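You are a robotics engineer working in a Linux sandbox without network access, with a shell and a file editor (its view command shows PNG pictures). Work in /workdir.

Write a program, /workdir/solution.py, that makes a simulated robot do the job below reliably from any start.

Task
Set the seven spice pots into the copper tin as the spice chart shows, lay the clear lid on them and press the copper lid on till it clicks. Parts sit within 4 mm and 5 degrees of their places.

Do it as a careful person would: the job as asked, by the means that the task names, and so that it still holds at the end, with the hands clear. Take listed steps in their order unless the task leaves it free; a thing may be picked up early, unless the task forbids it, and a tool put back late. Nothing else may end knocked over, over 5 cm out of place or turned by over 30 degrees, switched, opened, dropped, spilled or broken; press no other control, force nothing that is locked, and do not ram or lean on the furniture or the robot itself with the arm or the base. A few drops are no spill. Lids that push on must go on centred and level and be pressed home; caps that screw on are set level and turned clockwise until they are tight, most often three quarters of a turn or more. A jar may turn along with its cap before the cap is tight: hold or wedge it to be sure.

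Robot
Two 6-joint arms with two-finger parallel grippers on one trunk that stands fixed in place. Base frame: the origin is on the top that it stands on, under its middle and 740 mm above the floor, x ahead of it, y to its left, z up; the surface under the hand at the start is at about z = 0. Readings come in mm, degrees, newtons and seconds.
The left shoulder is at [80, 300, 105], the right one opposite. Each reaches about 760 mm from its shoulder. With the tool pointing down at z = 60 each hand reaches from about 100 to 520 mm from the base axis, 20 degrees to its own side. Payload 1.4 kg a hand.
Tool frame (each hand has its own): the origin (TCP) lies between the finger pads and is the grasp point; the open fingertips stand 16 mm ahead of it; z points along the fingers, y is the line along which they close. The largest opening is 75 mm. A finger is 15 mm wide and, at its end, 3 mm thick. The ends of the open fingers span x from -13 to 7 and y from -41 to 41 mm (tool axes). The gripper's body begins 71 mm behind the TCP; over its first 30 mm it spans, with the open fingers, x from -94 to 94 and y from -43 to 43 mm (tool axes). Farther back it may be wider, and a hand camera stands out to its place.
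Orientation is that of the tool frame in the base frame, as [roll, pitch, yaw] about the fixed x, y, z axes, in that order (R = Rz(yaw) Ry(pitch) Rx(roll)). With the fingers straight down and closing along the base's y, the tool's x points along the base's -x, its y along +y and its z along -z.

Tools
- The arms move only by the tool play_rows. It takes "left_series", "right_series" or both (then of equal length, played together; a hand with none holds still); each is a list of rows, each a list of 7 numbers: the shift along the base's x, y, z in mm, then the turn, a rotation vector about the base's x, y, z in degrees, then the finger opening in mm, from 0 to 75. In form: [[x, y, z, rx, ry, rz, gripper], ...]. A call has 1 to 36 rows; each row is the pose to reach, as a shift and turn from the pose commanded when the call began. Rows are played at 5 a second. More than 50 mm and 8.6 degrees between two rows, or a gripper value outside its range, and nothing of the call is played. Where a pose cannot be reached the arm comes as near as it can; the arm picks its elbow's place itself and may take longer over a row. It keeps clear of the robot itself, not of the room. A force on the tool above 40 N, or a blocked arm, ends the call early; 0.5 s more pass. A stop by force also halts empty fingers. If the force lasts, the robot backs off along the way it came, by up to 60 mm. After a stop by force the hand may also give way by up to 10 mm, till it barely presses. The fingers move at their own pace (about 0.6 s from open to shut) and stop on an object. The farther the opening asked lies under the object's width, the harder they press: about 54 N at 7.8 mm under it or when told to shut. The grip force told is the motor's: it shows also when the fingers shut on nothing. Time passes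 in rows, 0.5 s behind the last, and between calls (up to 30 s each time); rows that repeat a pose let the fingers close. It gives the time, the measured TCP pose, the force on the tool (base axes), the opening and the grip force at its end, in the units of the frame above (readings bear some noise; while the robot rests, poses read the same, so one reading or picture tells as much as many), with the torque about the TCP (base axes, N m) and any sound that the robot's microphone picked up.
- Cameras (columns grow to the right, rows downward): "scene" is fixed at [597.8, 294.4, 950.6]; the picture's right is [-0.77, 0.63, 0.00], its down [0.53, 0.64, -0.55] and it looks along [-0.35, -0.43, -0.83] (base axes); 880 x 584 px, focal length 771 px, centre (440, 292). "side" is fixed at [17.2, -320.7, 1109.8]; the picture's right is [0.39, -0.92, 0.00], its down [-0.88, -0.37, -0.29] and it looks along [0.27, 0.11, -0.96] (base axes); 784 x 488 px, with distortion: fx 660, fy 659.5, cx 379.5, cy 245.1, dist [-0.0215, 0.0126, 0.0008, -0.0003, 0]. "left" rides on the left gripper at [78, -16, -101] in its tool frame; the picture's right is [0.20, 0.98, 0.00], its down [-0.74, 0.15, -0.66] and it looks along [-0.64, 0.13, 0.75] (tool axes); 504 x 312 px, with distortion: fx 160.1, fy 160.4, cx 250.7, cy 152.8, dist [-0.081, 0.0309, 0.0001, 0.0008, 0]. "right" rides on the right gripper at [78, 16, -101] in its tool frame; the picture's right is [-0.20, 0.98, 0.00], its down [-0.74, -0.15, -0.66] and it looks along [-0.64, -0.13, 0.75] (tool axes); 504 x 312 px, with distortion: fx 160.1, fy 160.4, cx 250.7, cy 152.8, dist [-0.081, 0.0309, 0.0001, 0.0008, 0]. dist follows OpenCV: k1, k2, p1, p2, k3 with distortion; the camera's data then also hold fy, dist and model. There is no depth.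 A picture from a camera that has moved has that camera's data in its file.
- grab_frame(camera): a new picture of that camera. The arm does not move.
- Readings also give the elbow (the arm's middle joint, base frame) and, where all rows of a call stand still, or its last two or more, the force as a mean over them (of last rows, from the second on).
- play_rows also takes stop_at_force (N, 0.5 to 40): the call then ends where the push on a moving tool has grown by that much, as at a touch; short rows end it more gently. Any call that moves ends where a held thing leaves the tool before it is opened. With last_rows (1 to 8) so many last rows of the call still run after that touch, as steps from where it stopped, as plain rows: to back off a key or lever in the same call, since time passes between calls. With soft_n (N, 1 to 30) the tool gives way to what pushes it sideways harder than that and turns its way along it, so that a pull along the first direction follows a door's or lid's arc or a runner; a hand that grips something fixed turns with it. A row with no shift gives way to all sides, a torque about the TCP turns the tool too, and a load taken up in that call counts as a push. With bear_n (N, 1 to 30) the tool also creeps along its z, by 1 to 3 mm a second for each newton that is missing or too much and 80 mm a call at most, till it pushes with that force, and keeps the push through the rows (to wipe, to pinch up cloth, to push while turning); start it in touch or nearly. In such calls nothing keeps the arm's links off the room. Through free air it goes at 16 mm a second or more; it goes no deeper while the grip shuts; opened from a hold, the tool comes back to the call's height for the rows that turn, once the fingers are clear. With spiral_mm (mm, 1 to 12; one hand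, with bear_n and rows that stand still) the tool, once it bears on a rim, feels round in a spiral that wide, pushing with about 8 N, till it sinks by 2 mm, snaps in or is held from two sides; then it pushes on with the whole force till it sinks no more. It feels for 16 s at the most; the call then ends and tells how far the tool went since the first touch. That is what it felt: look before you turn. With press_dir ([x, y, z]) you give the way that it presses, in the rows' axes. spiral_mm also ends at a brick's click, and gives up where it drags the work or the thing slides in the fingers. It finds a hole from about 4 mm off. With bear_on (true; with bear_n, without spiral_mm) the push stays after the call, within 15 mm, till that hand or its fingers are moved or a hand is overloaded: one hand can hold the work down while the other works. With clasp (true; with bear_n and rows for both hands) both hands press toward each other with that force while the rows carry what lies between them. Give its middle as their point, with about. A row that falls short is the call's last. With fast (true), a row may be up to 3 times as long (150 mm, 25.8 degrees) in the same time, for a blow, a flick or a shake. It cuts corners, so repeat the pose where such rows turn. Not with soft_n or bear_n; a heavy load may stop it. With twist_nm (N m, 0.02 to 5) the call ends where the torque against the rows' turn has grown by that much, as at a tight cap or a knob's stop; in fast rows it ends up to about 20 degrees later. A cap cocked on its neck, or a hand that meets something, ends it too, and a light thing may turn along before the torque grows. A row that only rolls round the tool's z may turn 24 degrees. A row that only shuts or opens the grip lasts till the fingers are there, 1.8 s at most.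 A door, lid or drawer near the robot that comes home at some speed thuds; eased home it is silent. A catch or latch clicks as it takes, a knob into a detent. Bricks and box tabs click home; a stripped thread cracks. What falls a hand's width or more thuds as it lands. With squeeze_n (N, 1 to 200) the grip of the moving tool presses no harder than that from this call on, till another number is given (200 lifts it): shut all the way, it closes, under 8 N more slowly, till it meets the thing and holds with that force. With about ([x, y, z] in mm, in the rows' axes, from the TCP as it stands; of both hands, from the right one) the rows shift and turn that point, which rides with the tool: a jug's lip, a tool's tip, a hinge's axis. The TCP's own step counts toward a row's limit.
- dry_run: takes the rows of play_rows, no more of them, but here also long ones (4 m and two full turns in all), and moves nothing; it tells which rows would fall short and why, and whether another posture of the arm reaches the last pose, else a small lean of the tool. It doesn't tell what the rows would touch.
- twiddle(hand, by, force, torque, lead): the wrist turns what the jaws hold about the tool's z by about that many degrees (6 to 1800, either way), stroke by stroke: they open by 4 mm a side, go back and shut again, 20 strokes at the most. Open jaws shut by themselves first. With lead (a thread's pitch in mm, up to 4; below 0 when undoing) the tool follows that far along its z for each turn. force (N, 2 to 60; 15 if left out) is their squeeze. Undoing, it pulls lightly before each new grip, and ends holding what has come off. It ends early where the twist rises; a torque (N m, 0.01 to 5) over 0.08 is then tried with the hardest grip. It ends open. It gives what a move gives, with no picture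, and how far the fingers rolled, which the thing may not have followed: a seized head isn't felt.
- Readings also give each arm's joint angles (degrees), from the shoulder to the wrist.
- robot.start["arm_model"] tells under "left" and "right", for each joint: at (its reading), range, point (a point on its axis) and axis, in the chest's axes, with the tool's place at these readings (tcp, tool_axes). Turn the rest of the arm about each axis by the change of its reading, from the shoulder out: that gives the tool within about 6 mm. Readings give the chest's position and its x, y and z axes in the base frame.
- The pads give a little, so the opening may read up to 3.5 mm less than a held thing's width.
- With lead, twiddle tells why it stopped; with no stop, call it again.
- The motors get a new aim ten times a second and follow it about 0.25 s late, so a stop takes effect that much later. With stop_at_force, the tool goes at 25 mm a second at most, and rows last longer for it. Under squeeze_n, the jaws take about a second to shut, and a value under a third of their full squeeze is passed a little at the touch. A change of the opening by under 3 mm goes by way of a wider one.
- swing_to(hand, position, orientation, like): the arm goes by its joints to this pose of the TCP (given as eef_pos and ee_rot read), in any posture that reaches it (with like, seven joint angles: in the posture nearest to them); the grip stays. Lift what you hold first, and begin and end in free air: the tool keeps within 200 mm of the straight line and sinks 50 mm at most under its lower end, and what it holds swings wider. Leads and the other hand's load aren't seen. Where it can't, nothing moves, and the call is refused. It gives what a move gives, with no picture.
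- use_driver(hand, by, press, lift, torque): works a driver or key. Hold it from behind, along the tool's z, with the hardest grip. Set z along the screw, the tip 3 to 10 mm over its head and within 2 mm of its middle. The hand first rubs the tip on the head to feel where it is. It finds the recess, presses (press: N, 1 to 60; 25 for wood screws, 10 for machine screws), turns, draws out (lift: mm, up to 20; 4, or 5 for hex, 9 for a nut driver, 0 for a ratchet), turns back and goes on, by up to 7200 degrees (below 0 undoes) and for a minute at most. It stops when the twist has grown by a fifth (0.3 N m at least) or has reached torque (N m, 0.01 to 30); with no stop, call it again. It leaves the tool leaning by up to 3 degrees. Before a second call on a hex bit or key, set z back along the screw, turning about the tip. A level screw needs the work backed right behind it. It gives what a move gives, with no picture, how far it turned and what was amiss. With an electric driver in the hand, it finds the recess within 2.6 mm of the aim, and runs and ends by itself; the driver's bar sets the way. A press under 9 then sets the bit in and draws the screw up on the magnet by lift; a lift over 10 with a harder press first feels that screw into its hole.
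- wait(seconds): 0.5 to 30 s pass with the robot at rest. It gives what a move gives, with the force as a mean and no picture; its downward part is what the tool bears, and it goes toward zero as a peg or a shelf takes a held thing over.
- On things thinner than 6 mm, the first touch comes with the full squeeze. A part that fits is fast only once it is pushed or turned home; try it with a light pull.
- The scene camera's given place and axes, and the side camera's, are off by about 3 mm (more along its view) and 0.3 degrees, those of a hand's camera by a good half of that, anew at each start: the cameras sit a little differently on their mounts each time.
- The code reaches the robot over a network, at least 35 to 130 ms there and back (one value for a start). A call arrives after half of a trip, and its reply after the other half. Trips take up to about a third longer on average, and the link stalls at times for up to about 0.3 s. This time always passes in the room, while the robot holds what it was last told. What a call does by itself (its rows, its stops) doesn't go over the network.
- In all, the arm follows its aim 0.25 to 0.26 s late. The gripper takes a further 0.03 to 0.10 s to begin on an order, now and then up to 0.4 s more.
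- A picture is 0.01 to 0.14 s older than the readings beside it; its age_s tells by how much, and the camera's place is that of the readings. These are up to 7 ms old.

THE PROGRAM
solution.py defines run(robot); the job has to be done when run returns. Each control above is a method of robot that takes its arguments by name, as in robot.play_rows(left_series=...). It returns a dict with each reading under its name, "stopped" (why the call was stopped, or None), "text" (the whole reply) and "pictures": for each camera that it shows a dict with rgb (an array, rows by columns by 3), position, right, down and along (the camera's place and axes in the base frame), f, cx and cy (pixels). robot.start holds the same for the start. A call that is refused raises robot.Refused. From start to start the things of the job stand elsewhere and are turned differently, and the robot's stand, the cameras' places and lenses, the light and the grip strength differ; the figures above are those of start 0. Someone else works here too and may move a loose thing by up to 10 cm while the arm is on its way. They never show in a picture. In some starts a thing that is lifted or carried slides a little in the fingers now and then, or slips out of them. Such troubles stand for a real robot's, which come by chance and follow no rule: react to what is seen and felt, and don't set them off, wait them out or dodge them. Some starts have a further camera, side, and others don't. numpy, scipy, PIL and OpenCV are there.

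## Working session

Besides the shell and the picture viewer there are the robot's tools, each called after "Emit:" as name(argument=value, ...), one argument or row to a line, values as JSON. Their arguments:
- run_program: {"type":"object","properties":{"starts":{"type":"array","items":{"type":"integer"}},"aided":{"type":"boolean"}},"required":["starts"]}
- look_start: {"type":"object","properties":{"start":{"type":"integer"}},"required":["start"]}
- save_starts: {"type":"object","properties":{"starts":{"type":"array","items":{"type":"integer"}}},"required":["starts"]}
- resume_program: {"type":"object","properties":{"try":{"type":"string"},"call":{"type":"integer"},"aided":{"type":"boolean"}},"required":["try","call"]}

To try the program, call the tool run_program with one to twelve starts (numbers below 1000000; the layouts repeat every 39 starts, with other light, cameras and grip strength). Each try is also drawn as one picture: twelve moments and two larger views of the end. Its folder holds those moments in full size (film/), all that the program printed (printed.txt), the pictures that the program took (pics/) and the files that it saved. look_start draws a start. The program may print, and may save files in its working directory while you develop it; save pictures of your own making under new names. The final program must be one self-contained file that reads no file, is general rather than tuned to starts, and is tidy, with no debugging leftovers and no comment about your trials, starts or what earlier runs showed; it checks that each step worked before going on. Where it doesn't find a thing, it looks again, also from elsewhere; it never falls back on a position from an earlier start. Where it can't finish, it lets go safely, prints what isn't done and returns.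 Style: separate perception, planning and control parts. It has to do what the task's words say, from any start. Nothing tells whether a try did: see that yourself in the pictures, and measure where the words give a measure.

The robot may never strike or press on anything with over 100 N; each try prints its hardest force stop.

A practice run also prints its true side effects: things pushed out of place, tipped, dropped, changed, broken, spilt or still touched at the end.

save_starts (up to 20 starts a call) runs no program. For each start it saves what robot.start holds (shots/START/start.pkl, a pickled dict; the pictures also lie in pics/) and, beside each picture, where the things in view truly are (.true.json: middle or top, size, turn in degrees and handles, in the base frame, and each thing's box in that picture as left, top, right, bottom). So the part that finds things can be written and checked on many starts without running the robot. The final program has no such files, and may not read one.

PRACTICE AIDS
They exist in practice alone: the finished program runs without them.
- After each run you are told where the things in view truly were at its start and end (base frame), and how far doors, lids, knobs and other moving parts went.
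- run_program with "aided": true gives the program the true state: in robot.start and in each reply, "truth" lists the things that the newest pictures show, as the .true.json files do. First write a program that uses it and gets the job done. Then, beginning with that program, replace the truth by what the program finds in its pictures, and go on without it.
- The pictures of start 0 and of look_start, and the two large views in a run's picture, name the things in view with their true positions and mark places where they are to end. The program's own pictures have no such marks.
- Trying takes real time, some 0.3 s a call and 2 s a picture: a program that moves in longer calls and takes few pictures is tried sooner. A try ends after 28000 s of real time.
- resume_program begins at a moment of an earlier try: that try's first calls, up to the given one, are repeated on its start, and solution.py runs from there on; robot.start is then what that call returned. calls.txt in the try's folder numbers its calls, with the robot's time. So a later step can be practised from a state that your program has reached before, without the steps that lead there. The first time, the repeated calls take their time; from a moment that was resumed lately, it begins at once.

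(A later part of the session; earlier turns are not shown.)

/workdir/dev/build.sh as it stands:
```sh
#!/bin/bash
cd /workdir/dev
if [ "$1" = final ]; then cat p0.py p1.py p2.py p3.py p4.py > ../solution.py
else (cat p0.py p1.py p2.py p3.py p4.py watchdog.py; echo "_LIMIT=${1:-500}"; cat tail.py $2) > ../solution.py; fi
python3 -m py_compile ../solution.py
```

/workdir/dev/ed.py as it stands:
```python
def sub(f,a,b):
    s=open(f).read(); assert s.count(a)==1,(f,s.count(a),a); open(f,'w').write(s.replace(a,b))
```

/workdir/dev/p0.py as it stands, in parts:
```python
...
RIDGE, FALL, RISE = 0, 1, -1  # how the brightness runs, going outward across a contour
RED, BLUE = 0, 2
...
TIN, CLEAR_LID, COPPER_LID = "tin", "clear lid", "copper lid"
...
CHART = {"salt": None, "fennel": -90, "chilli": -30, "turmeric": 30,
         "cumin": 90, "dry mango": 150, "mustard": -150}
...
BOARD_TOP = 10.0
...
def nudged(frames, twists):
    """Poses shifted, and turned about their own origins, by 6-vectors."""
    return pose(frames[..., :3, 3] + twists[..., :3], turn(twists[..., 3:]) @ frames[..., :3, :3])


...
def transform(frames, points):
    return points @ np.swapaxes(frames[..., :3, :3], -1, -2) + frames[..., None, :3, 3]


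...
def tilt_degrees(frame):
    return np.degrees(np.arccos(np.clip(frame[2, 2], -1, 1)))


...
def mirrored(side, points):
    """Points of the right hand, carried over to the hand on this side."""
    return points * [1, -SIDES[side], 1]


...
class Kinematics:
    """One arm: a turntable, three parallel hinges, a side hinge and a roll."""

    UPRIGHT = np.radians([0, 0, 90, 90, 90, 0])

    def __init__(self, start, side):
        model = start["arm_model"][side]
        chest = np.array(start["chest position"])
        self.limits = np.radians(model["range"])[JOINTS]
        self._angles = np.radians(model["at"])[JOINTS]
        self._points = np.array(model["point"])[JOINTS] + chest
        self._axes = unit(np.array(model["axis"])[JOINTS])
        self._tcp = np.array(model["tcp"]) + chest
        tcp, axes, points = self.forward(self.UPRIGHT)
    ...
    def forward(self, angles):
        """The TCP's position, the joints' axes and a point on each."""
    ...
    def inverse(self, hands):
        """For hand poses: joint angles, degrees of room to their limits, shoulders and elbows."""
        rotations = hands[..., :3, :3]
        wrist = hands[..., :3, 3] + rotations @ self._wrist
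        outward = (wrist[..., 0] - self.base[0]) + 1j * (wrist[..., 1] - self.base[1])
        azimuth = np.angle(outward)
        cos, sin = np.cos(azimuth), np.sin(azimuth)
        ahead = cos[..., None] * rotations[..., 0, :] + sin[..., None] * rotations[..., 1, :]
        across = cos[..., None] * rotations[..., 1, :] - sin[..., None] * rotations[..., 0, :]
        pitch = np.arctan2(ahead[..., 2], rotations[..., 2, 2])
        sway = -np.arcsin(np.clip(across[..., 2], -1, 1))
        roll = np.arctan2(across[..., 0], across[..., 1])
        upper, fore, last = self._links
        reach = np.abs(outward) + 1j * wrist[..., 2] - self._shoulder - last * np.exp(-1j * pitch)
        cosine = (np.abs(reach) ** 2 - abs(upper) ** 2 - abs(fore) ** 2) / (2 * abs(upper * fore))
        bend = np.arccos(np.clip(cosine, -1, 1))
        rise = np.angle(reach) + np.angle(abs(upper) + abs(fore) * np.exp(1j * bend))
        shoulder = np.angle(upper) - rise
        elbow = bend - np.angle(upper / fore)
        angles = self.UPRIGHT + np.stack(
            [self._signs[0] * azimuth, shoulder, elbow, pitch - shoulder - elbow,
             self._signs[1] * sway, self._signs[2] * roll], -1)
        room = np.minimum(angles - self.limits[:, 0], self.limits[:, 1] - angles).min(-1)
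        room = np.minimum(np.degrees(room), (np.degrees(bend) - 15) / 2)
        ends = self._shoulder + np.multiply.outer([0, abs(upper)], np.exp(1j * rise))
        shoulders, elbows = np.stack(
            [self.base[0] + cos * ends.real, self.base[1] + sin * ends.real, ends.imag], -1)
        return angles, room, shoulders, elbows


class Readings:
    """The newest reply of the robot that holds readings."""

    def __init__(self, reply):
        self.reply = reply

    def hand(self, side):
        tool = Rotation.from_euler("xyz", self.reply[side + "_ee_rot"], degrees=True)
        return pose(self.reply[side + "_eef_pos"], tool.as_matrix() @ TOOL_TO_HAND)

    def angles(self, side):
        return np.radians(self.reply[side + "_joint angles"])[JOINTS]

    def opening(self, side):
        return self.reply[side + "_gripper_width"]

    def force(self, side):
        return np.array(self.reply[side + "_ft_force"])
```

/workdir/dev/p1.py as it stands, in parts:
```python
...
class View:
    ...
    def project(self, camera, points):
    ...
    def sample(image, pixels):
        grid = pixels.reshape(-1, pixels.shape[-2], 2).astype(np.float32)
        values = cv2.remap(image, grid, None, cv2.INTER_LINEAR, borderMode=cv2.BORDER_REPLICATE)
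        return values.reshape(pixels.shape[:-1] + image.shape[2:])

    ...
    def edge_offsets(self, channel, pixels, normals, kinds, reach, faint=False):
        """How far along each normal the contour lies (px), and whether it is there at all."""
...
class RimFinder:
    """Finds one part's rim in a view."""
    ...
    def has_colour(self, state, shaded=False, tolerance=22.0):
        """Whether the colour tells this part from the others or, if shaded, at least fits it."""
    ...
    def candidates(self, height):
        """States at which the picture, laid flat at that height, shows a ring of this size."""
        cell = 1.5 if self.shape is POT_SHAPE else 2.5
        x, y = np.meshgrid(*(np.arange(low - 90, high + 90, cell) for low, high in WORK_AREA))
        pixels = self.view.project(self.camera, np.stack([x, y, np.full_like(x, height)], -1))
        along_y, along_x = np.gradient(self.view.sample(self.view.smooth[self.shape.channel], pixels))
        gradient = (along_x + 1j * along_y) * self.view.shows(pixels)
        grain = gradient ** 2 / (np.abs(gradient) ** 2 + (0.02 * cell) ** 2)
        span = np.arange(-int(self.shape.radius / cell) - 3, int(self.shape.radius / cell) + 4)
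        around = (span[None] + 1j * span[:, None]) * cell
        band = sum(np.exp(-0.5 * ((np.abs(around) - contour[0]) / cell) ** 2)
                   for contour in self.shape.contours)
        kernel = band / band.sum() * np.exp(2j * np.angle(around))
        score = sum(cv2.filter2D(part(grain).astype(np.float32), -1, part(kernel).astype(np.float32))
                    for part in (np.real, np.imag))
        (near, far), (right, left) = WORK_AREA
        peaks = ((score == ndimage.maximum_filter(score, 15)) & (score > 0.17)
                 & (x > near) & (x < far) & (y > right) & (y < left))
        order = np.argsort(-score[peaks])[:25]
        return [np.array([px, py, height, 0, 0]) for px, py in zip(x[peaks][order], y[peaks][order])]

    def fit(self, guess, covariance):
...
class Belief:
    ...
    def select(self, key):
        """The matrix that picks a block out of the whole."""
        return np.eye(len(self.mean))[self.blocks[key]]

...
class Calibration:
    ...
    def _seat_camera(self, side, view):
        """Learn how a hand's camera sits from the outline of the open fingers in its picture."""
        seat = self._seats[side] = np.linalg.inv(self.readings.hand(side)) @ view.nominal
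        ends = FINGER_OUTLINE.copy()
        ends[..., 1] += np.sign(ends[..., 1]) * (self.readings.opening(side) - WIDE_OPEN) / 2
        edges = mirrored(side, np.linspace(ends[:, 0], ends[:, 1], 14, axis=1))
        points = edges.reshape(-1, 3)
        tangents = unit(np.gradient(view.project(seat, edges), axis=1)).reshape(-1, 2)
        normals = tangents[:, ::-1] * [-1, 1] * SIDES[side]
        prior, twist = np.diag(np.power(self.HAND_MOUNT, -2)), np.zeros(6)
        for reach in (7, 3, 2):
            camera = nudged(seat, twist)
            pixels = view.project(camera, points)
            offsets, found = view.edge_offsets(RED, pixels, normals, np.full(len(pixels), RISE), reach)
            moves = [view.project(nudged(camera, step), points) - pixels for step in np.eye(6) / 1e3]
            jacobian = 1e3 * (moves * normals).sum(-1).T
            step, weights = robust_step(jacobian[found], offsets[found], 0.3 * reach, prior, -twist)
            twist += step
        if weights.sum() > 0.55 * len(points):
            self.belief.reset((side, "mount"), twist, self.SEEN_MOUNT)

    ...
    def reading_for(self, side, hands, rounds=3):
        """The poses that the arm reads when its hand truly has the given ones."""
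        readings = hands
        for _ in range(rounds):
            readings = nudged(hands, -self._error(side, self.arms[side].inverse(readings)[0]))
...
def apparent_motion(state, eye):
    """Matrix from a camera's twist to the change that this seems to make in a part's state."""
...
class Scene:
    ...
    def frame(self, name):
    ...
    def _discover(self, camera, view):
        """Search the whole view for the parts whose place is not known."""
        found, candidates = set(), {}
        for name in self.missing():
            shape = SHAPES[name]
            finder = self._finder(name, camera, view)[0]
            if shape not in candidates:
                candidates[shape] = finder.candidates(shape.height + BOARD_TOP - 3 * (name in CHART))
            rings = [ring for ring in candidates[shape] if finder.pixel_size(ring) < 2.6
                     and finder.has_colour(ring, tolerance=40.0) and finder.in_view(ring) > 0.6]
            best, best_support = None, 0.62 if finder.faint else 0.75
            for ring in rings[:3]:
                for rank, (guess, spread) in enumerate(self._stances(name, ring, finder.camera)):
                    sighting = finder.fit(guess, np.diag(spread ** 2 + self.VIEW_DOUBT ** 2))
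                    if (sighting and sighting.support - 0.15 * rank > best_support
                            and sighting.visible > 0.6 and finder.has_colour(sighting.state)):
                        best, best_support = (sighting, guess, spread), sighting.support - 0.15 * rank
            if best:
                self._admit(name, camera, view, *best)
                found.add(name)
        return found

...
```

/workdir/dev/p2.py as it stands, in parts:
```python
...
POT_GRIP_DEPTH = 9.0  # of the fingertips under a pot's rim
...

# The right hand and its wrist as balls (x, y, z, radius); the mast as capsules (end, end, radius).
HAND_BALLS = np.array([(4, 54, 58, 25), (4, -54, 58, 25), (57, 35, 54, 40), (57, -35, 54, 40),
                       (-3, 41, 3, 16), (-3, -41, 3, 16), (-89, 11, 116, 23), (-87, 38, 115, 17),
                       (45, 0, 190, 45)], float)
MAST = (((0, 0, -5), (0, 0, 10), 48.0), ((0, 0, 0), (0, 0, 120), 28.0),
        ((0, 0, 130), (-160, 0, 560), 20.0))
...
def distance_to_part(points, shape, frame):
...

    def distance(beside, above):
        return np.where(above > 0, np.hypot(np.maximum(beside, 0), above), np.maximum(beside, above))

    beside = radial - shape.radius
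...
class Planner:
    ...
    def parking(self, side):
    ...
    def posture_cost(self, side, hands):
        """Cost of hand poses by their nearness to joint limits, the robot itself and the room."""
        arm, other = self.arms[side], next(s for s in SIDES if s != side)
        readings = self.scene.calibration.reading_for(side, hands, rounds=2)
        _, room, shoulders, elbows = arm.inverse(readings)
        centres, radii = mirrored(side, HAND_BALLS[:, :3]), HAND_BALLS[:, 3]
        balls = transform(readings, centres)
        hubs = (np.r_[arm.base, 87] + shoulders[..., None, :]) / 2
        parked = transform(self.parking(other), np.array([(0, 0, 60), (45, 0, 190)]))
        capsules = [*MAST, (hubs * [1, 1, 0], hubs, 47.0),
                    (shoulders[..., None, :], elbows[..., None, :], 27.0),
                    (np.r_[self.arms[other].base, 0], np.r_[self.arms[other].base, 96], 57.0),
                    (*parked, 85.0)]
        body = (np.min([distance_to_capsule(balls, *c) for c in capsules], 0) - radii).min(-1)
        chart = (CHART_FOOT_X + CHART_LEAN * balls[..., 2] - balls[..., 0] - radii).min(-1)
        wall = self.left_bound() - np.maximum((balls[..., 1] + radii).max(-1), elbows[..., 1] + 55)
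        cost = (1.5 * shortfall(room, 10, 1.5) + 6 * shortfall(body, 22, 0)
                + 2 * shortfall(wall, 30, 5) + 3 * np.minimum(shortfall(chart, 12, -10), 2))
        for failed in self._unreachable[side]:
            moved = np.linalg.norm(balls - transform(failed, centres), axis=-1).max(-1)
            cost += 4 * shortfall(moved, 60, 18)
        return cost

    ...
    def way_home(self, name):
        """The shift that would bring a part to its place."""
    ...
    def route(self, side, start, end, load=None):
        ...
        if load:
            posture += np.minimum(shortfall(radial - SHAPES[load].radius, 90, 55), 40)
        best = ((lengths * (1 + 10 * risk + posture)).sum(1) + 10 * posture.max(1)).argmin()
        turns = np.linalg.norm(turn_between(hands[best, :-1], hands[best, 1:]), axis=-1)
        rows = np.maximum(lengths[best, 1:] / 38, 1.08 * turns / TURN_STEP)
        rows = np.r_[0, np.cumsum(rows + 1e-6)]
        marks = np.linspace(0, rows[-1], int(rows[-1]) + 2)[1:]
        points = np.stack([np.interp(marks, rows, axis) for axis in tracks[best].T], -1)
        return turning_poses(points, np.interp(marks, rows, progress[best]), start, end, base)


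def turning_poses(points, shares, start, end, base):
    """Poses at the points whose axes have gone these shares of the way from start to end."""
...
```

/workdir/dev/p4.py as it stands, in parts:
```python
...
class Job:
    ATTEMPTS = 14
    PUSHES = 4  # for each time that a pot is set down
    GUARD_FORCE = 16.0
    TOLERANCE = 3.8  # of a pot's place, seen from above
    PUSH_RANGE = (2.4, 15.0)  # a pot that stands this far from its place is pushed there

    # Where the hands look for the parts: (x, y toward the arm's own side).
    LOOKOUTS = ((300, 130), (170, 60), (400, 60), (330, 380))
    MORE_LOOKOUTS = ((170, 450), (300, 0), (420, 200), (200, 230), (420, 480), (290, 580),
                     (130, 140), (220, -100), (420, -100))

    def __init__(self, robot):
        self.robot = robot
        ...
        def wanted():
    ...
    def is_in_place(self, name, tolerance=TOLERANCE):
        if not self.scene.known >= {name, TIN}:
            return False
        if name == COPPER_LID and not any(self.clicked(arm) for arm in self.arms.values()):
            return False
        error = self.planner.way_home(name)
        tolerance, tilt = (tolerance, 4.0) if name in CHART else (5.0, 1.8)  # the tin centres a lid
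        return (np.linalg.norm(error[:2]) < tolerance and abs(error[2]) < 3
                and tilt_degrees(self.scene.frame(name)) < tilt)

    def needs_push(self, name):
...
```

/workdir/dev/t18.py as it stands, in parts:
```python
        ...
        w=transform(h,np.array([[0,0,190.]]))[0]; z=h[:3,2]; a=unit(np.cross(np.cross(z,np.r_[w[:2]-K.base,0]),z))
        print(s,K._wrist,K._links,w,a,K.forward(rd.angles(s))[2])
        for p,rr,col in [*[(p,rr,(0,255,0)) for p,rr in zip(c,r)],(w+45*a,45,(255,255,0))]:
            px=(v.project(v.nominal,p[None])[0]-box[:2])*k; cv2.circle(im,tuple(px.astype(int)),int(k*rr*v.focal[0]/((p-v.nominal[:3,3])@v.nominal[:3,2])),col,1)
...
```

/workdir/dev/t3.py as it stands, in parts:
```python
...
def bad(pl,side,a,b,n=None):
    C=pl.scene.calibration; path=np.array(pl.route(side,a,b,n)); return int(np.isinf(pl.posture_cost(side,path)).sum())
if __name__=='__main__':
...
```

View /workdir/pics/lean2.png

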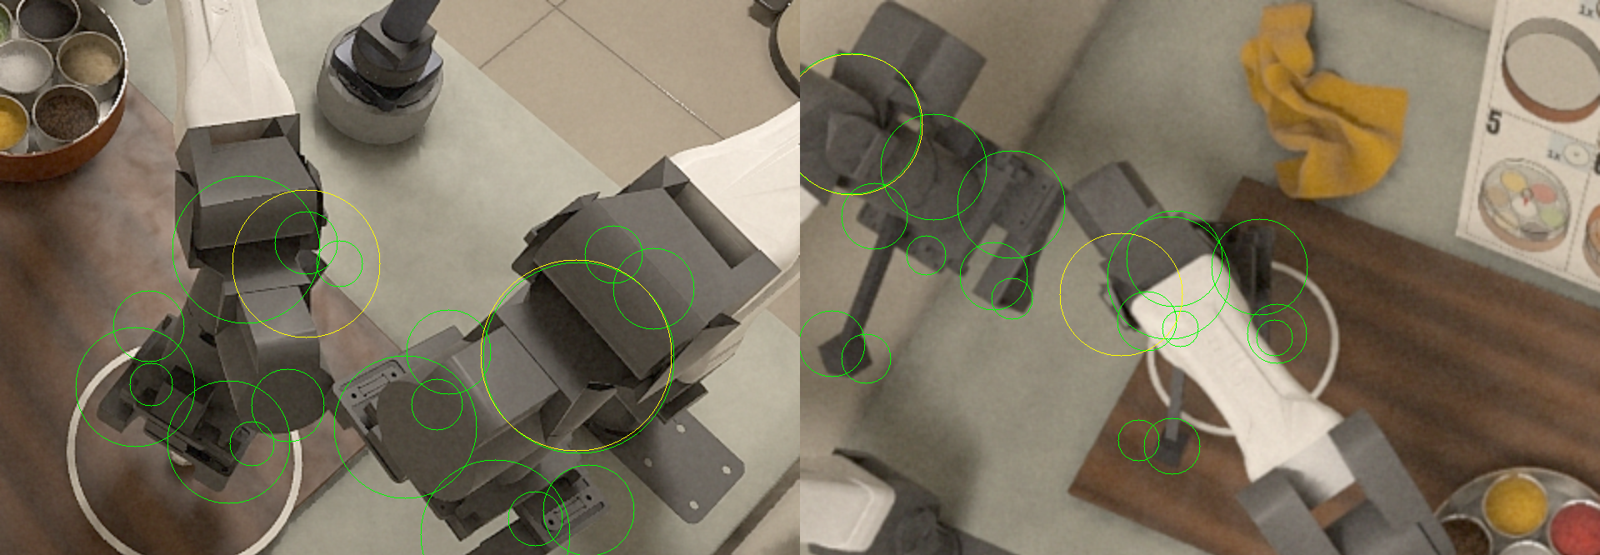

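```bash
cd /workdir/dev && python3 - <<'E' && python3 t18.py && { (OMP_NUM_THREADS=1 timeout 550 python3 t3.py "range(0,39,2)" > /tmp/a.txt 2>&1 &) ; OMP_NUM_THREADS=1 timeout 550 python3 t3.py "range(1,39,2)" > /tmp/b.txt 2>&1; sleep 15; cat /tmp/a.txt /tmp/b.txt | sort -n | grep -v '^[0-9]*: [0-9]*$'; cat /tmp/a.txt /tmp/b.txt | wc -l; }
from ed import sub
sub('p0.py','''        """For hand poses: joint angles, degrees of room to their limits, shoulders and elbows."""''','''        """For hand poses: the joint angles, the degrees of room to their limits, and the places
        of the shoulder, the elbow and the wrist's motor."""''')
sub('p0.py','''        reach = np.abs(outward) + 1j * wrist[..., 2] - self._shoulder - last * np.exp(-1j * pitch)
''','''        wrist = np.abs(outward) + 1j * wrist[..., 2] - self._shoulder
        reach = wrist - last * np.exp(-1j * pitch)
''')
sub('p0.py','''        ends = self._shoulder + np.multiply.outer([0, abs(upper)], np.exp(1j * rise))
        shoulders, elbows = np.stack(
            [self.base[0] + cos * ends.real, self.base[1] + sin * ends.real, ends.imag], -1)
        return angles, room, shoulders, elbows
''','''        places = self._shoulder + np.array([0 * wrist, abs(upper) * np.exp(1j * rise),
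                                            wrist + self.MOTOR_OFFSET * np.exp(-1j * pitch)])
        return angles, room, np.stack(
            [self.base[0] + cos * places.real, self.base[1] + sin * places.real, places.imag], -1)
''')
sub('p0.py','''    UPRIGHT = np.radians([0, 0, 90, 90, 90, 0])
''','''    UPRIGHT = np.radians([0, 0, 90, 90, 90, 0])
    MOTOR_OFFSET, MOTOR_RADIUS = 62.0, 40.0  # the side hinge's motor stands out from the wrist
''')
sub('p2.py','''        _, room, shoulders, elbows = arm.inverse(readings)
        centres, radii = mirrored(side, HAND_BALLS[:, :3]), HAND_BALLS[:, 3]
        balls = transform(readings, centres)
        hubs = (np.r_[arm.base, 87] + shoulders[..., None, :]) / 2
        parked = transform(self.parking(other), np.array([(0, 0, 60), (45, 0, 190)]))
''','''        _, room, (shoulders, elbows, motors) = arm.inverse(readings)
        centres = mirrored(side, HAND_BALLS[:, :3])
        balls = np.concatenate([transform(readings, centres), motors[..., None, :]], -2)
        radii = np.r_[HAND_BALLS[:, 3], arm.MOTOR_RADIUS]
        hubs = (np.r_[arm.base, 87] + shoulders[..., None, :]) / 2
        parked = [(*transform(self.parking(other), np.array(ends)), radius)
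                  for *ends, radius in PARKED_HAND]
''')
sub('p2.py','''        capsules = [*MAST, (hubs * [1, 1, 0], hubs, 47.0),''','''        capsules = [*MAST, *parked, (hubs * [1, 1, 0], hubs, 47.0),''')
sub('p2.py',''', 96], 57.0),
                    (*parked, 85.0)]''',''', 96], 57.0)]''')
sub('p2.py','''            moved = np.linalg.norm(balls - transform(failed, centres), axis=-1).max(-1)''','''            moved = np.linalg.norm(balls[..., :-1, :] - transform(failed, centres), axis=-1).max(-1)''')
sub('p2.py','''# The right hand and its wrist as balls (x, y, z, radius); the mast as capsules (end, end, radius).
''','''# The right hand and its wrist as balls (x, y, z, radius).
''')
sub('p2.py','''MAST = (((0''','''# What a hand keeps clear of, as capsules (end, end, radius).
PARKED_HAND = (((35, 0, 40), (44, 0, 240), 95.0), ((-89, 0, 116), (106, 0, 166), 65.0))
MAST = (((0''')
s=open('t18.py').read().replace("(w+45*a,45,(255,255,0))","(K.inverse(h)[2][2],40,(255,255,0))").replace("print(s,K._wrist","(s,K._wrist"); open('t18.py','w').write(s)
E
```

```text
0: mus r0/6.5(^8 g5.3,2.4) 10
2: mus r10/3.7(^5 g4.1,1.0) 12
3: sal r-24/1.9[h20,-0] mus r-46/15.5[h40,-50](^4 g4.7,4.7)>[ 263 -255]c1.5> mus r28/1.8 21
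4: mus r-24/5.8(^0 g31.2,31.2)>[ 207 -201]c0.3> mus r28/1.8 20
5: mus r10/3.8(^5 g4.1,1.0) 10
6: mus r-12/7.3(^0 g71.1,67.8)>[ 207 -362]c0.1> mus r10/3.7(^5 g4.1,1.0) 15
11: mus r-36/12.1[h20,0](^0 g5.7,5.7)>[ 263 -255]c0.9> mus r28/1.8 21
17: tur r28/2.3[h20,0] 12
18: fen r0/0.1!come17 16
19: mus r10/3.7(^5 g4.1,1.0) 13
21: mus r10/3.7(^5 g4.1,1.0) 13
23: cum r-12/4.8 mus r0/5.5(^8 g5.3,2.4) 11
27: tur l10/3.0(^0 g50.8,46.5)>[376 118]c0.0> tur r28/0.6 19
32: tur l-12/4.4[h20,0] 13
33: mus r-12/4.7(^0 g16.5,14.9)>[ 207 -201]c0.1> mus r28/1.8 19
34: mus l28/4.5 11
37: mus r-12/8.7(^8 g3.7,1.0) 10
38
```

View /workdir/pics/lean2.png

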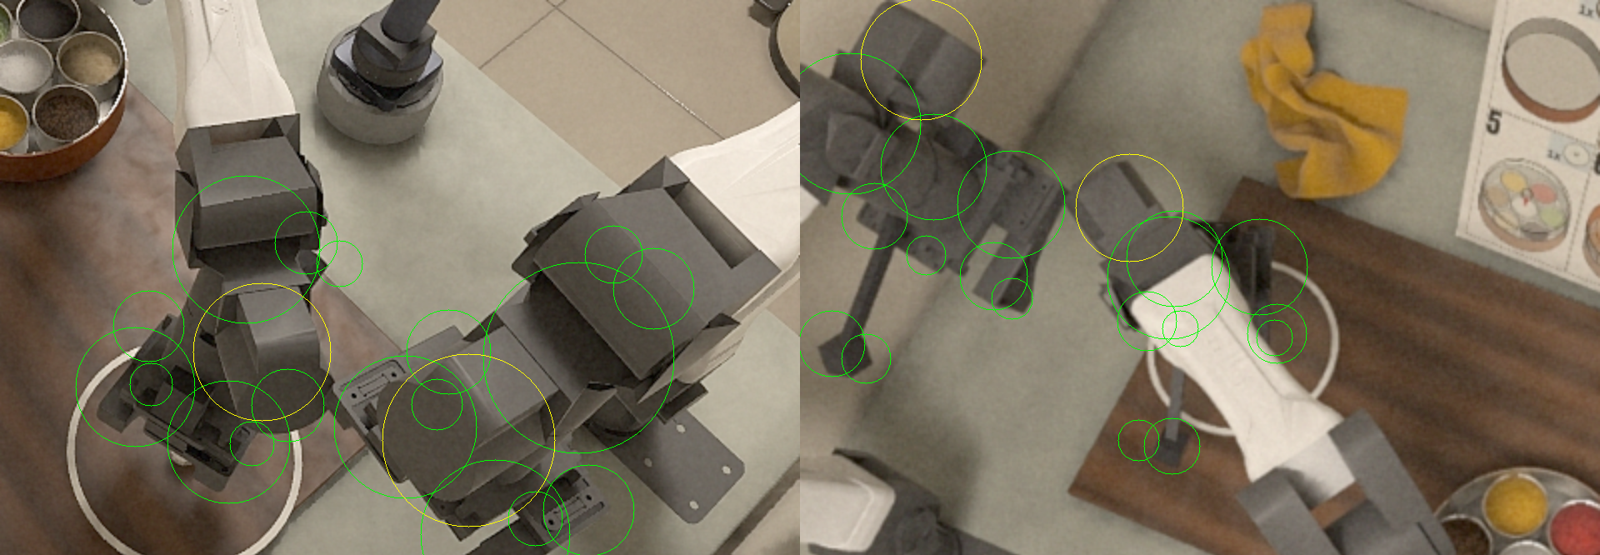

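```bash
cd /workdir/dev && cat > /tmp/q.py <<'E'
import sys; sys.path.insert(0,'/workdir/dev')
src=open('t3.py').read().replace("return int(np.isinf(pl.posture_cost(side,path)).sum())","c=pl.posture_cost(side,path)\n    if np.isinf(c).any():\n        path=np.array([a,*path]);c=pl.posture_cost(side,path);q,room,_=pl.arms[side].inverse(C.reading_for(side,path));print(np.c_[path[:,:3,3],np.degrees(q),room,c])\n    return int(np.isinf(c).sum())")
exec(src)
E
OMP_NUM_THREADS=1 python3 /tmp/q.py "[18]"; tail -1 /tmp/a.txt
```

```text
[[ 289.3    0.5  102.    50.5   23.3   80.1   75.7  100.1   86.4   12.3    0. ]
 [ 282.4    1.8  102.6   51.    22.5   81.1   74.3   99.    80.2   13.7    0. ]
 [ 275.4    3.2  103.2   51.6   21.9   81.8   73.2   97.8   74.1   14.8    0. ]
 [ 268.4    4.6  103.8   52.3   21.6   82.2   72.5   96.6   68.    15.5    0. ]
 [ 261.4    6.   104.4   53.    21.5   82.3   72.1   95.3   62.1   15.9    0. ]
 [ 254.4    7.3  105.    53.7   21.6   82.2   71.9   94.    56.2   16.1    0. ]
 [ 247.4    8.7  105.6   54.6   21.8   81.8   72.1   92.7   50.4   15.9    0. ]
 [ 240.5   10.1  106.1   55.6   22.3   81.1   72.5   91.5   44.7   15.5    0. ]
 [ 233.5   11.5  106.7   56.6   22.9   80.3   73.2   90.4   39.1   14.8    0. ]
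 [ 226.5   12.8  107.3   57.8   23.6   79.3   74.2   89.4   33.6   13.8    0. ]
 [ 219.5   14.2  107.9   59.    24.4   78.1   75.3   88.5   28.2   12.7    0. ]
 [ 212.5   15.6  108.5   60.4   25.3   76.8   76.6   87.8   22.9   11.4    0. ]
 [ 205.6   16.9  109.1   61.9   26.3   75.4   78.    87.3   17.6   10.     0. ]
 [ 198.6   18.3  109.7   63.4   27.3   73.9   79.6   86.9   12.5    8.4    0.1]
 [ 191.6   19.7  110.3   65.1   28.3   72.5   81.2   86.7    7.4    6.8    0.2]
 [ 184.6   21.1  110.9   66.9   29.4   71.    82.8   86.7    2.5    5.2    0.5]
 [ 177.6   22.4  111.5   68.7   30.4   69.6   84.4   86.8   -2.4    3.6    0.9]
 [ 173.8   27.2  111.7   70.4   32.5   66.5   86.6   87.1   -7.4    1.4    inf]
 [ 172.    34.1  111.7   71.9   35.2   62.4   89.1   87.7  -12.6   -1.1    inf]
 [ 170.1   41.   111.7   73.5   38.    58.2   91.7   88.4  -17.6   -3.7    inf]
 [ 168.3   47.9  111.7   75.1   40.6   54.    94.2   89.3  -22.7   -6.2    inf]
 [ 166.4   54.8  111.7   76.6   43.3   49.8   96.7   90.4  -27.7   -8.7    inf]
 [ 164.6   61.7  111.7   78.2   45.8   45.7   99.1   91.6  -32.7  -11.1    inf]
 [ 162.7   68.6  111.7   79.7   48.1   41.9  101.3   93.   -37.7  -13.3    inf]
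 [ 160.9   75.5  111.7   81.3   50.2   38.4  103.2   94.5  -42.7  -15.2    inf]
 [ 159.    82.4  111.7   82.7   51.9   35.5  104.7   96.1  -47.7  -16.7    inf]
 [ 157.2   89.3  111.7   84.2   53.1   33.6  105.5   97.8  -52.8  -17.5    inf]
 [ 155.3   96.2  111.7   85.6   53.6   33.   105.5   99.6  -57.9  -17.5    inf]
 [ 153.5  103.1  111.7   86.9   53.3   33.8  104.7  101.5  -63.1  -16.7    inf]
 [ 151.6  110.   111.7   88.1   52.4   35.9  102.9  103.3  -68.5  -14.9    inf]
 [ 149.7  116.9  111.7   89.2   50.8   39.   100.4  105.2  -73.9  -12.4    inf]
 [ 147.9  123.8  111.7   90.3   48.9   42.8   97.3  107.1  -79.6   -9.3    inf]
 [ 146.   130.7  111.7   91.2   46.7   47.    93.8  108.8  -85.5   -5.8    inf]
 [ 144.2  137.6  111.7   91.9   44.3   51.6   89.8  110.5  -91.6   -1.8    inf]
 [ 142.3  144.5  111.7   92.6   41.8   56.2   85.4  111.9  -98.     2.6    1.1]
 [ 140.5  151.4  111.7   93.    39.2   61.    80.7  113.1 -104.7    7.3    0.2]]
18: fen r0/0.1!come17 15
38: 12
```

```bash
cd /workdir/dev && python3 - <<'E'
from ed import sub
sub('p2.py','''        return turning_poses(points, np.interp(marks, rows, progress[best]), start, end, base)
''','''        path = turning_poses(points, np.interp(marks, rows, progress[best]), start, end, base)
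        return path if load else np.array([*self.arms[side].eased(path)[:-1], end])
''')
sub('p0.py','''class Readings:''','''    def eased(self, hands):
        """The poses, leaning forward where the last hinge would come near its end."""
        angles = self.inverse(hands)[0]
        excess = np.maximum(angles[:, 3:4] - self.limits[3, 1] + 0.1, 0)
        axes = self.forward(angles)[1][:, 3]
        return nudged(hands, np.c_[0 * axes, -excess * axes])


class Readings:''')
sub('p0.py','''

    def eased''','''
    def eased''')
E
OMP_NUM_THREADS=1 python3 /tmp/q.py "[18,3]"; awk 'length>100{print FILENAME":"FNR": "$0}' p0.py p1.py p2.py p3.py p4.py; ./build.sh final; python3 -m pyflakes ../solution.py; python3 - <<'E'
import re,collections
s=open('/workdir/solution.py').read()
c=collections.Counter(re.findall(r'[A-Za-z_]\w*',s))
print([n for n in re.findall(r'def (\w+)|^\s*([A-Z_]{3,})\b',s,re.M) if c[n[0] or n[1]]<2])
E
```

```text
18: 13
3: sal r-24/1.9[h20,-0] mus r-46/15.5[h40,-50](^4 g4.7,4.7)>[ 263 -255]c1.5> mus r28/1.8 18
p1.py:54:         line = np.hypot(np.abs(crest) if faint else np.maximum(crest, 0), (0.6 if faint else 0.4) * slope)
p1.py:146:         red, green, blue = np.log(np.median(self.view.sample(self.view.rgb, pixels)[usable], 0) + 10)
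p1.py:160:         along_y, along_x = np.gradient(self.view.sample(self.view.smooth[self.shape.channel], pixels))
p1.py:168:         score = sum(cv2.filter2D(part(grain).astype(np.float32), -1, part(kernel).astype(np.float32))
p1.py:174:         return [np.array([px, py, height, 0, 0]) for px, py in zip(x[peaks][order], y[peaks][order])]
p1.py:332:             offsets, found = view.edge_offsets(RED, pixels, normals, np.full(len(pixels), RISE), reach)
p1.py:333:             moves = [view.project(nudged(camera, step), points) - pixels for step in np.eye(6) / 1e3]
p1.py:522:         jacobian = self.belief.select(name) + apparent_motion(self.belief[name], frame[:3, 3]) @ twist
p1.py:564:                 candidates[shape] = finder.candidates(shape.height + BOARD_TOP - 3 * (name in CHART))
p1.py:573:                         best, best_support = (sighting, guess, spread), sighting.support - 0.15 * rank
p2.py:49:         options += [(lean, shift, 2 - POT_GRIP_DEPTH) for lean, shift in ((-12, -4), (0, -4), (10, -3))]
p2.py:88:         return np.where(above > 0, np.hypot(np.maximum(beside, 0), above), np.maximum(beside, above))
p2.py:275:         cost = (np.minimum(self.posture_cost(side, paths), 30) + np.maximum(5 - gap, 0) ** 2).mean(1)
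p4.py:97:         stations = [(scene.last_seen[name], None, 125) for name in wanted() if name in scene.last_seen]
[('__getitem__', ''), ('run', '')]
python3.13: No module named pyflakes
```

```bash
cd /workdir/dev && python3 - <<'E'
from ed import sub
sub('p1.py','''        line = np.hypot(np.abs(crest) if faint else np.maximum(crest, 0), (0.6 if faint else 0.4) * slope)
''','''        line = np.hypot(crest, 0.6 * slope) if faint else np.hypot(crest.clip(0), 0.4 * slope)
''')
sub('p1.py','''        red, green, blue = np.log(np.median(self.view.sample(self.view.rgb, pixels)[usable], 0) + 10)
''','''        samples = self.view.sample(self.view.rgb, pixels)[usable]
        red, green, blue = np.log(np.median(samples, 0) + 10)
''')
sub('p1.py','''        along_y, along_x = np.gradient(self.view.sample(self.view.smooth[self.shape.channel], pixels))
''','''        flat = self.view.sample(self.view.smooth[self.shape.channel], pixels)
        along_y, along_x = np.gradient(flat)
''')
sub('p1.py','''        score = sum(cv2.filter2D(part(grain).astype(np.float32), -1, part(kernel).astype(np.float32))
''','''        score = sum(cv2.filter2D(part(grain).astype(np.float32), -1, np.float32(part(kernel)))
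''')
sub('p1.py','''        order = np.argsort(-score[peaks])[:25]
        return [np.array([px, py, height, 0, 0]) for px, py in zip(x[peaks][order], y[peaks][order])]
''','''        centres = np.c_[x[peaks], y[peaks]][np.argsort(-score[peaks])[:25]]
        return [np.r_[centre, height, 0, 0] for centre in centres]
''')
sub('p1.py','''            offsets, found = view.edge_offsets(RED, pixels, normals, np.full(len(pixels), RISE), reach)
            moves = [view.project(nudged(camera, step), points) - pixels for step in np.eye(6) / 1e3]
            jacobian = 1e3 * (moves * normals).sum(-1).T
''','''            offsets, found = view.edge_offsets(RED, pixels, normals, kinds, reach)
            moved = [view.project(nudged(camera, step), points) for step in np.eye(6) / 1e3]
            jacobian = 1e3 * ((moved - pixels) * normals).sum(-1).T
''')
sub('p1.py','''        points = edges.reshape(-1, 3)
''','''        points = edges.reshape(-1, 3)
        kinds = np.full(len(points), RISE)
''')
sub('p1.py','''        jacobian = self.belief.select(name) + apparent_motion(self.belief[name], frame[:3, 3]) @ twist
        return RimFinder(view, frame, name, blockers), jacobian
''','''        seeming = apparent_motion(self.belief[name], frame[:3, 3]) @ twist
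        return RimFinder(view, frame, name, blockers), self.belief.select(name) + seeming
''')
sub('p1.py','''                candidates[shape] = finder.candidates(shape.height + BOARD_TOP - 3 * (name in CHART))
''','''                usual_height = shape.height + BOARD_TOP - 3 * (name in CHART)
                candidates[shape] = finder.candidates(usual_height)
''')
sub('p1.py','''                    if (sighting and sighting.support - 0.15 * rank > best_support
                            and sighting.visible > 0.6 and finder.has_colour(sighting.state)):
                        best, best_support = (sighting, guess, spread), sighting.support - 0.15 * rank
''','''                    support = sighting.support - 0.15 * rank if sighting else 0
                    if (support > best_support and sighting.visible > 0.6
                            and finder.has_colour(sighting.state)):
                        best, best_support = (sighting, guess, spread), support
''')
sub('p2.py','''        options += [(lean, shift, 2 - POT_GRIP_DEPTH) for lean, shift in ((-12, -4), (0, -4), (10, -3))]
''','''        options += [(lean, shift, 2 - POT_GRIP_DEPTH)
                    for lean, shift in ((-12, -4), (0, -4), (10, -3))]
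''')
sub('p2.py','''    def distance(beside, above):
        return np.where(above > 0, np.hypot(np.maximum(beside, 0), above), np.maximum(beside, above))
''','''    def distance(beside, over):
        return np.where(over > 0, np.hypot(beside.clip(0), over), np.maximum(beside, over))
''')
sub('p2.py','''        cost = (np.minimum(self.posture_cost(side, paths), 30) + np.maximum(5 - gap, 0) ** 2).mean(1)
''','''        cost = (np.minimum(self.posture_cost(side, paths), 30) + (5 - gap).clip(0) ** 2).mean(1)
''')
sub('p4.py','''        stations = [(scene.last_seen[name], None, 125) for name in wanted() if name in scene.last_seen]
''','''        stations = [(spot, None, 125) for name, spot in scene.last_seen.items() if name in wanted()]
''')
sub('p4.py','''        error = self.planner.way_home(name)
        tolerance, tilt = (tolerance, 4.0) if name in CHART else (5.0, 1.8)  # the tin centres a lid
        return (np.linalg.norm(error[:2]) < tolerance and abs(error[2]) < 3
                and tilt_degrees(self.scene.frame(name)) < tilt)
''','''        error = self.planner.way_home(name)
        aside, height, tilt = self.LID_LIMITS.get(name, (tolerance, 3.0, 4.0))
        return (np.linalg.norm(error[:2]) < aside and abs(error[2]) < height
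                and tilt_degrees(self.scene.frame(name)) < tilt)
''')
sub('p4.py','''    PUSH_RANGE =''','''    # The tin itself centres the lids, and the click vouches for the copper one: mm, mm, degrees.
    LID_LIMITS = {CLEAR_LID: (5.0, 3.0, 1.8), COPPER_LID: (8.0, 5.0, 3.5)}
    PUSH_RANGE =''')
E
grep -h "LETGO c[lo]" ../runs/026*/log.txt | cut -c1-75; ./build.sh 1300
```

```text
LETGO clear lid cle[-0.6  0.5  1. ] sal[-0.1 -2.3  0.5] fen[-0.9 -0.2 -0.2]
LETGO copper lid cop[-0.3  0.8 -0.8] cle[-0.   0.6  0.7] sal[-0.6 -1.9  0.6
LETGO clear lid cle[-0.4  0.4  1.1] sal[ 1.  -0.9  0.2] fen[ 0.6 -0.5  0.1]
LETGO copper lid cop[-0.3  0.6 -0.6] cle[-0.7  0.2  1.1] sal[ 1.1 -0.5  0.2
LETGO clear lid cle[-0.2  0.6  1.1] sal[ 1.5 -1.3  0.1] fen[ 0.3 -0.3 -0.1]
LETGO copper lid cop[ 0.   0.4 -0.8] cle[-0.   0.6  1.2] sal[ 1.6 -1.2  0. 
LETGO clear lid cle[-0.2  0.6  0.6] sal[ 1.4 -0.5 -0.2] fen[ 0.8  0.5 -0.4]
LETGO copper lid cop[-0.3  0.7 -0.8] cle[-0.2  0.5  0.7] sal[ 1.5 -0.5 -0.2
LETGO clear lid cle[ 0.3 -0.8  1.2] sal[ 1.4  0.3 -0.2] fen[ 1.1 -0.8 -0.4]
LETGO copper lid cop[ 0.5  0.4 -1.1] cle[ 0.3 -0.9  0.6] sal[ 1.5  0.4 -0.2
LETGO clear lid cle[0.1 0.1 1. ] sal[-0.3  0.2  0.2] fen[ 0.2 -1.1  0.1] ch
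LETGO copper lid cop[-1.8 -1.5 -0.4] cle[-1.8 -2.4  1.2] sal[-2.3 -1.9  0.4
LETGO clear lid cle[0.  0.1 1. ] sal[ 1.1  0.5 -0.3] fen[ 0.3 -1.6 -0.2] ch
LETGO copper lid cop[-0.6  0.4 -1. ] cle[-0.1 -0.1  0.8] sal[ 1.1  0.5 -0.3
LETGO clear lid cle[-0.5 -0.3  1. ] sal[ 0.1 -0.5  0. ] fen[ 0.5 -1.2 -0.4]
LETGO copper lid cop[-0.6  0.6 -1. ] cle[-0.2 -0.1  0.9] sal[-0.2 -0.4  0.1
LETGO clear lid cle[-0.4  0.2  1.1] sal[ 1.7 -0.3  0.3] fen[ 0.7 -0.   0.1]
LETGO copper lid cop[-0.3  0.5 -1. ] cle[-0.5 -0.   0.8] sal[ 1.8 -0.9  0.3
LETGO clear lid cle[-0.2  0.4  1.4] sal[ 0.3 -0.6  0.4] fen[-0.1  0.1 -0. ]
LETGO copper lid cop[-0.4  0.7 -0.5] cle[-0.2  0.4  1.5] sal[ 0.4 -0.5  0.3
```

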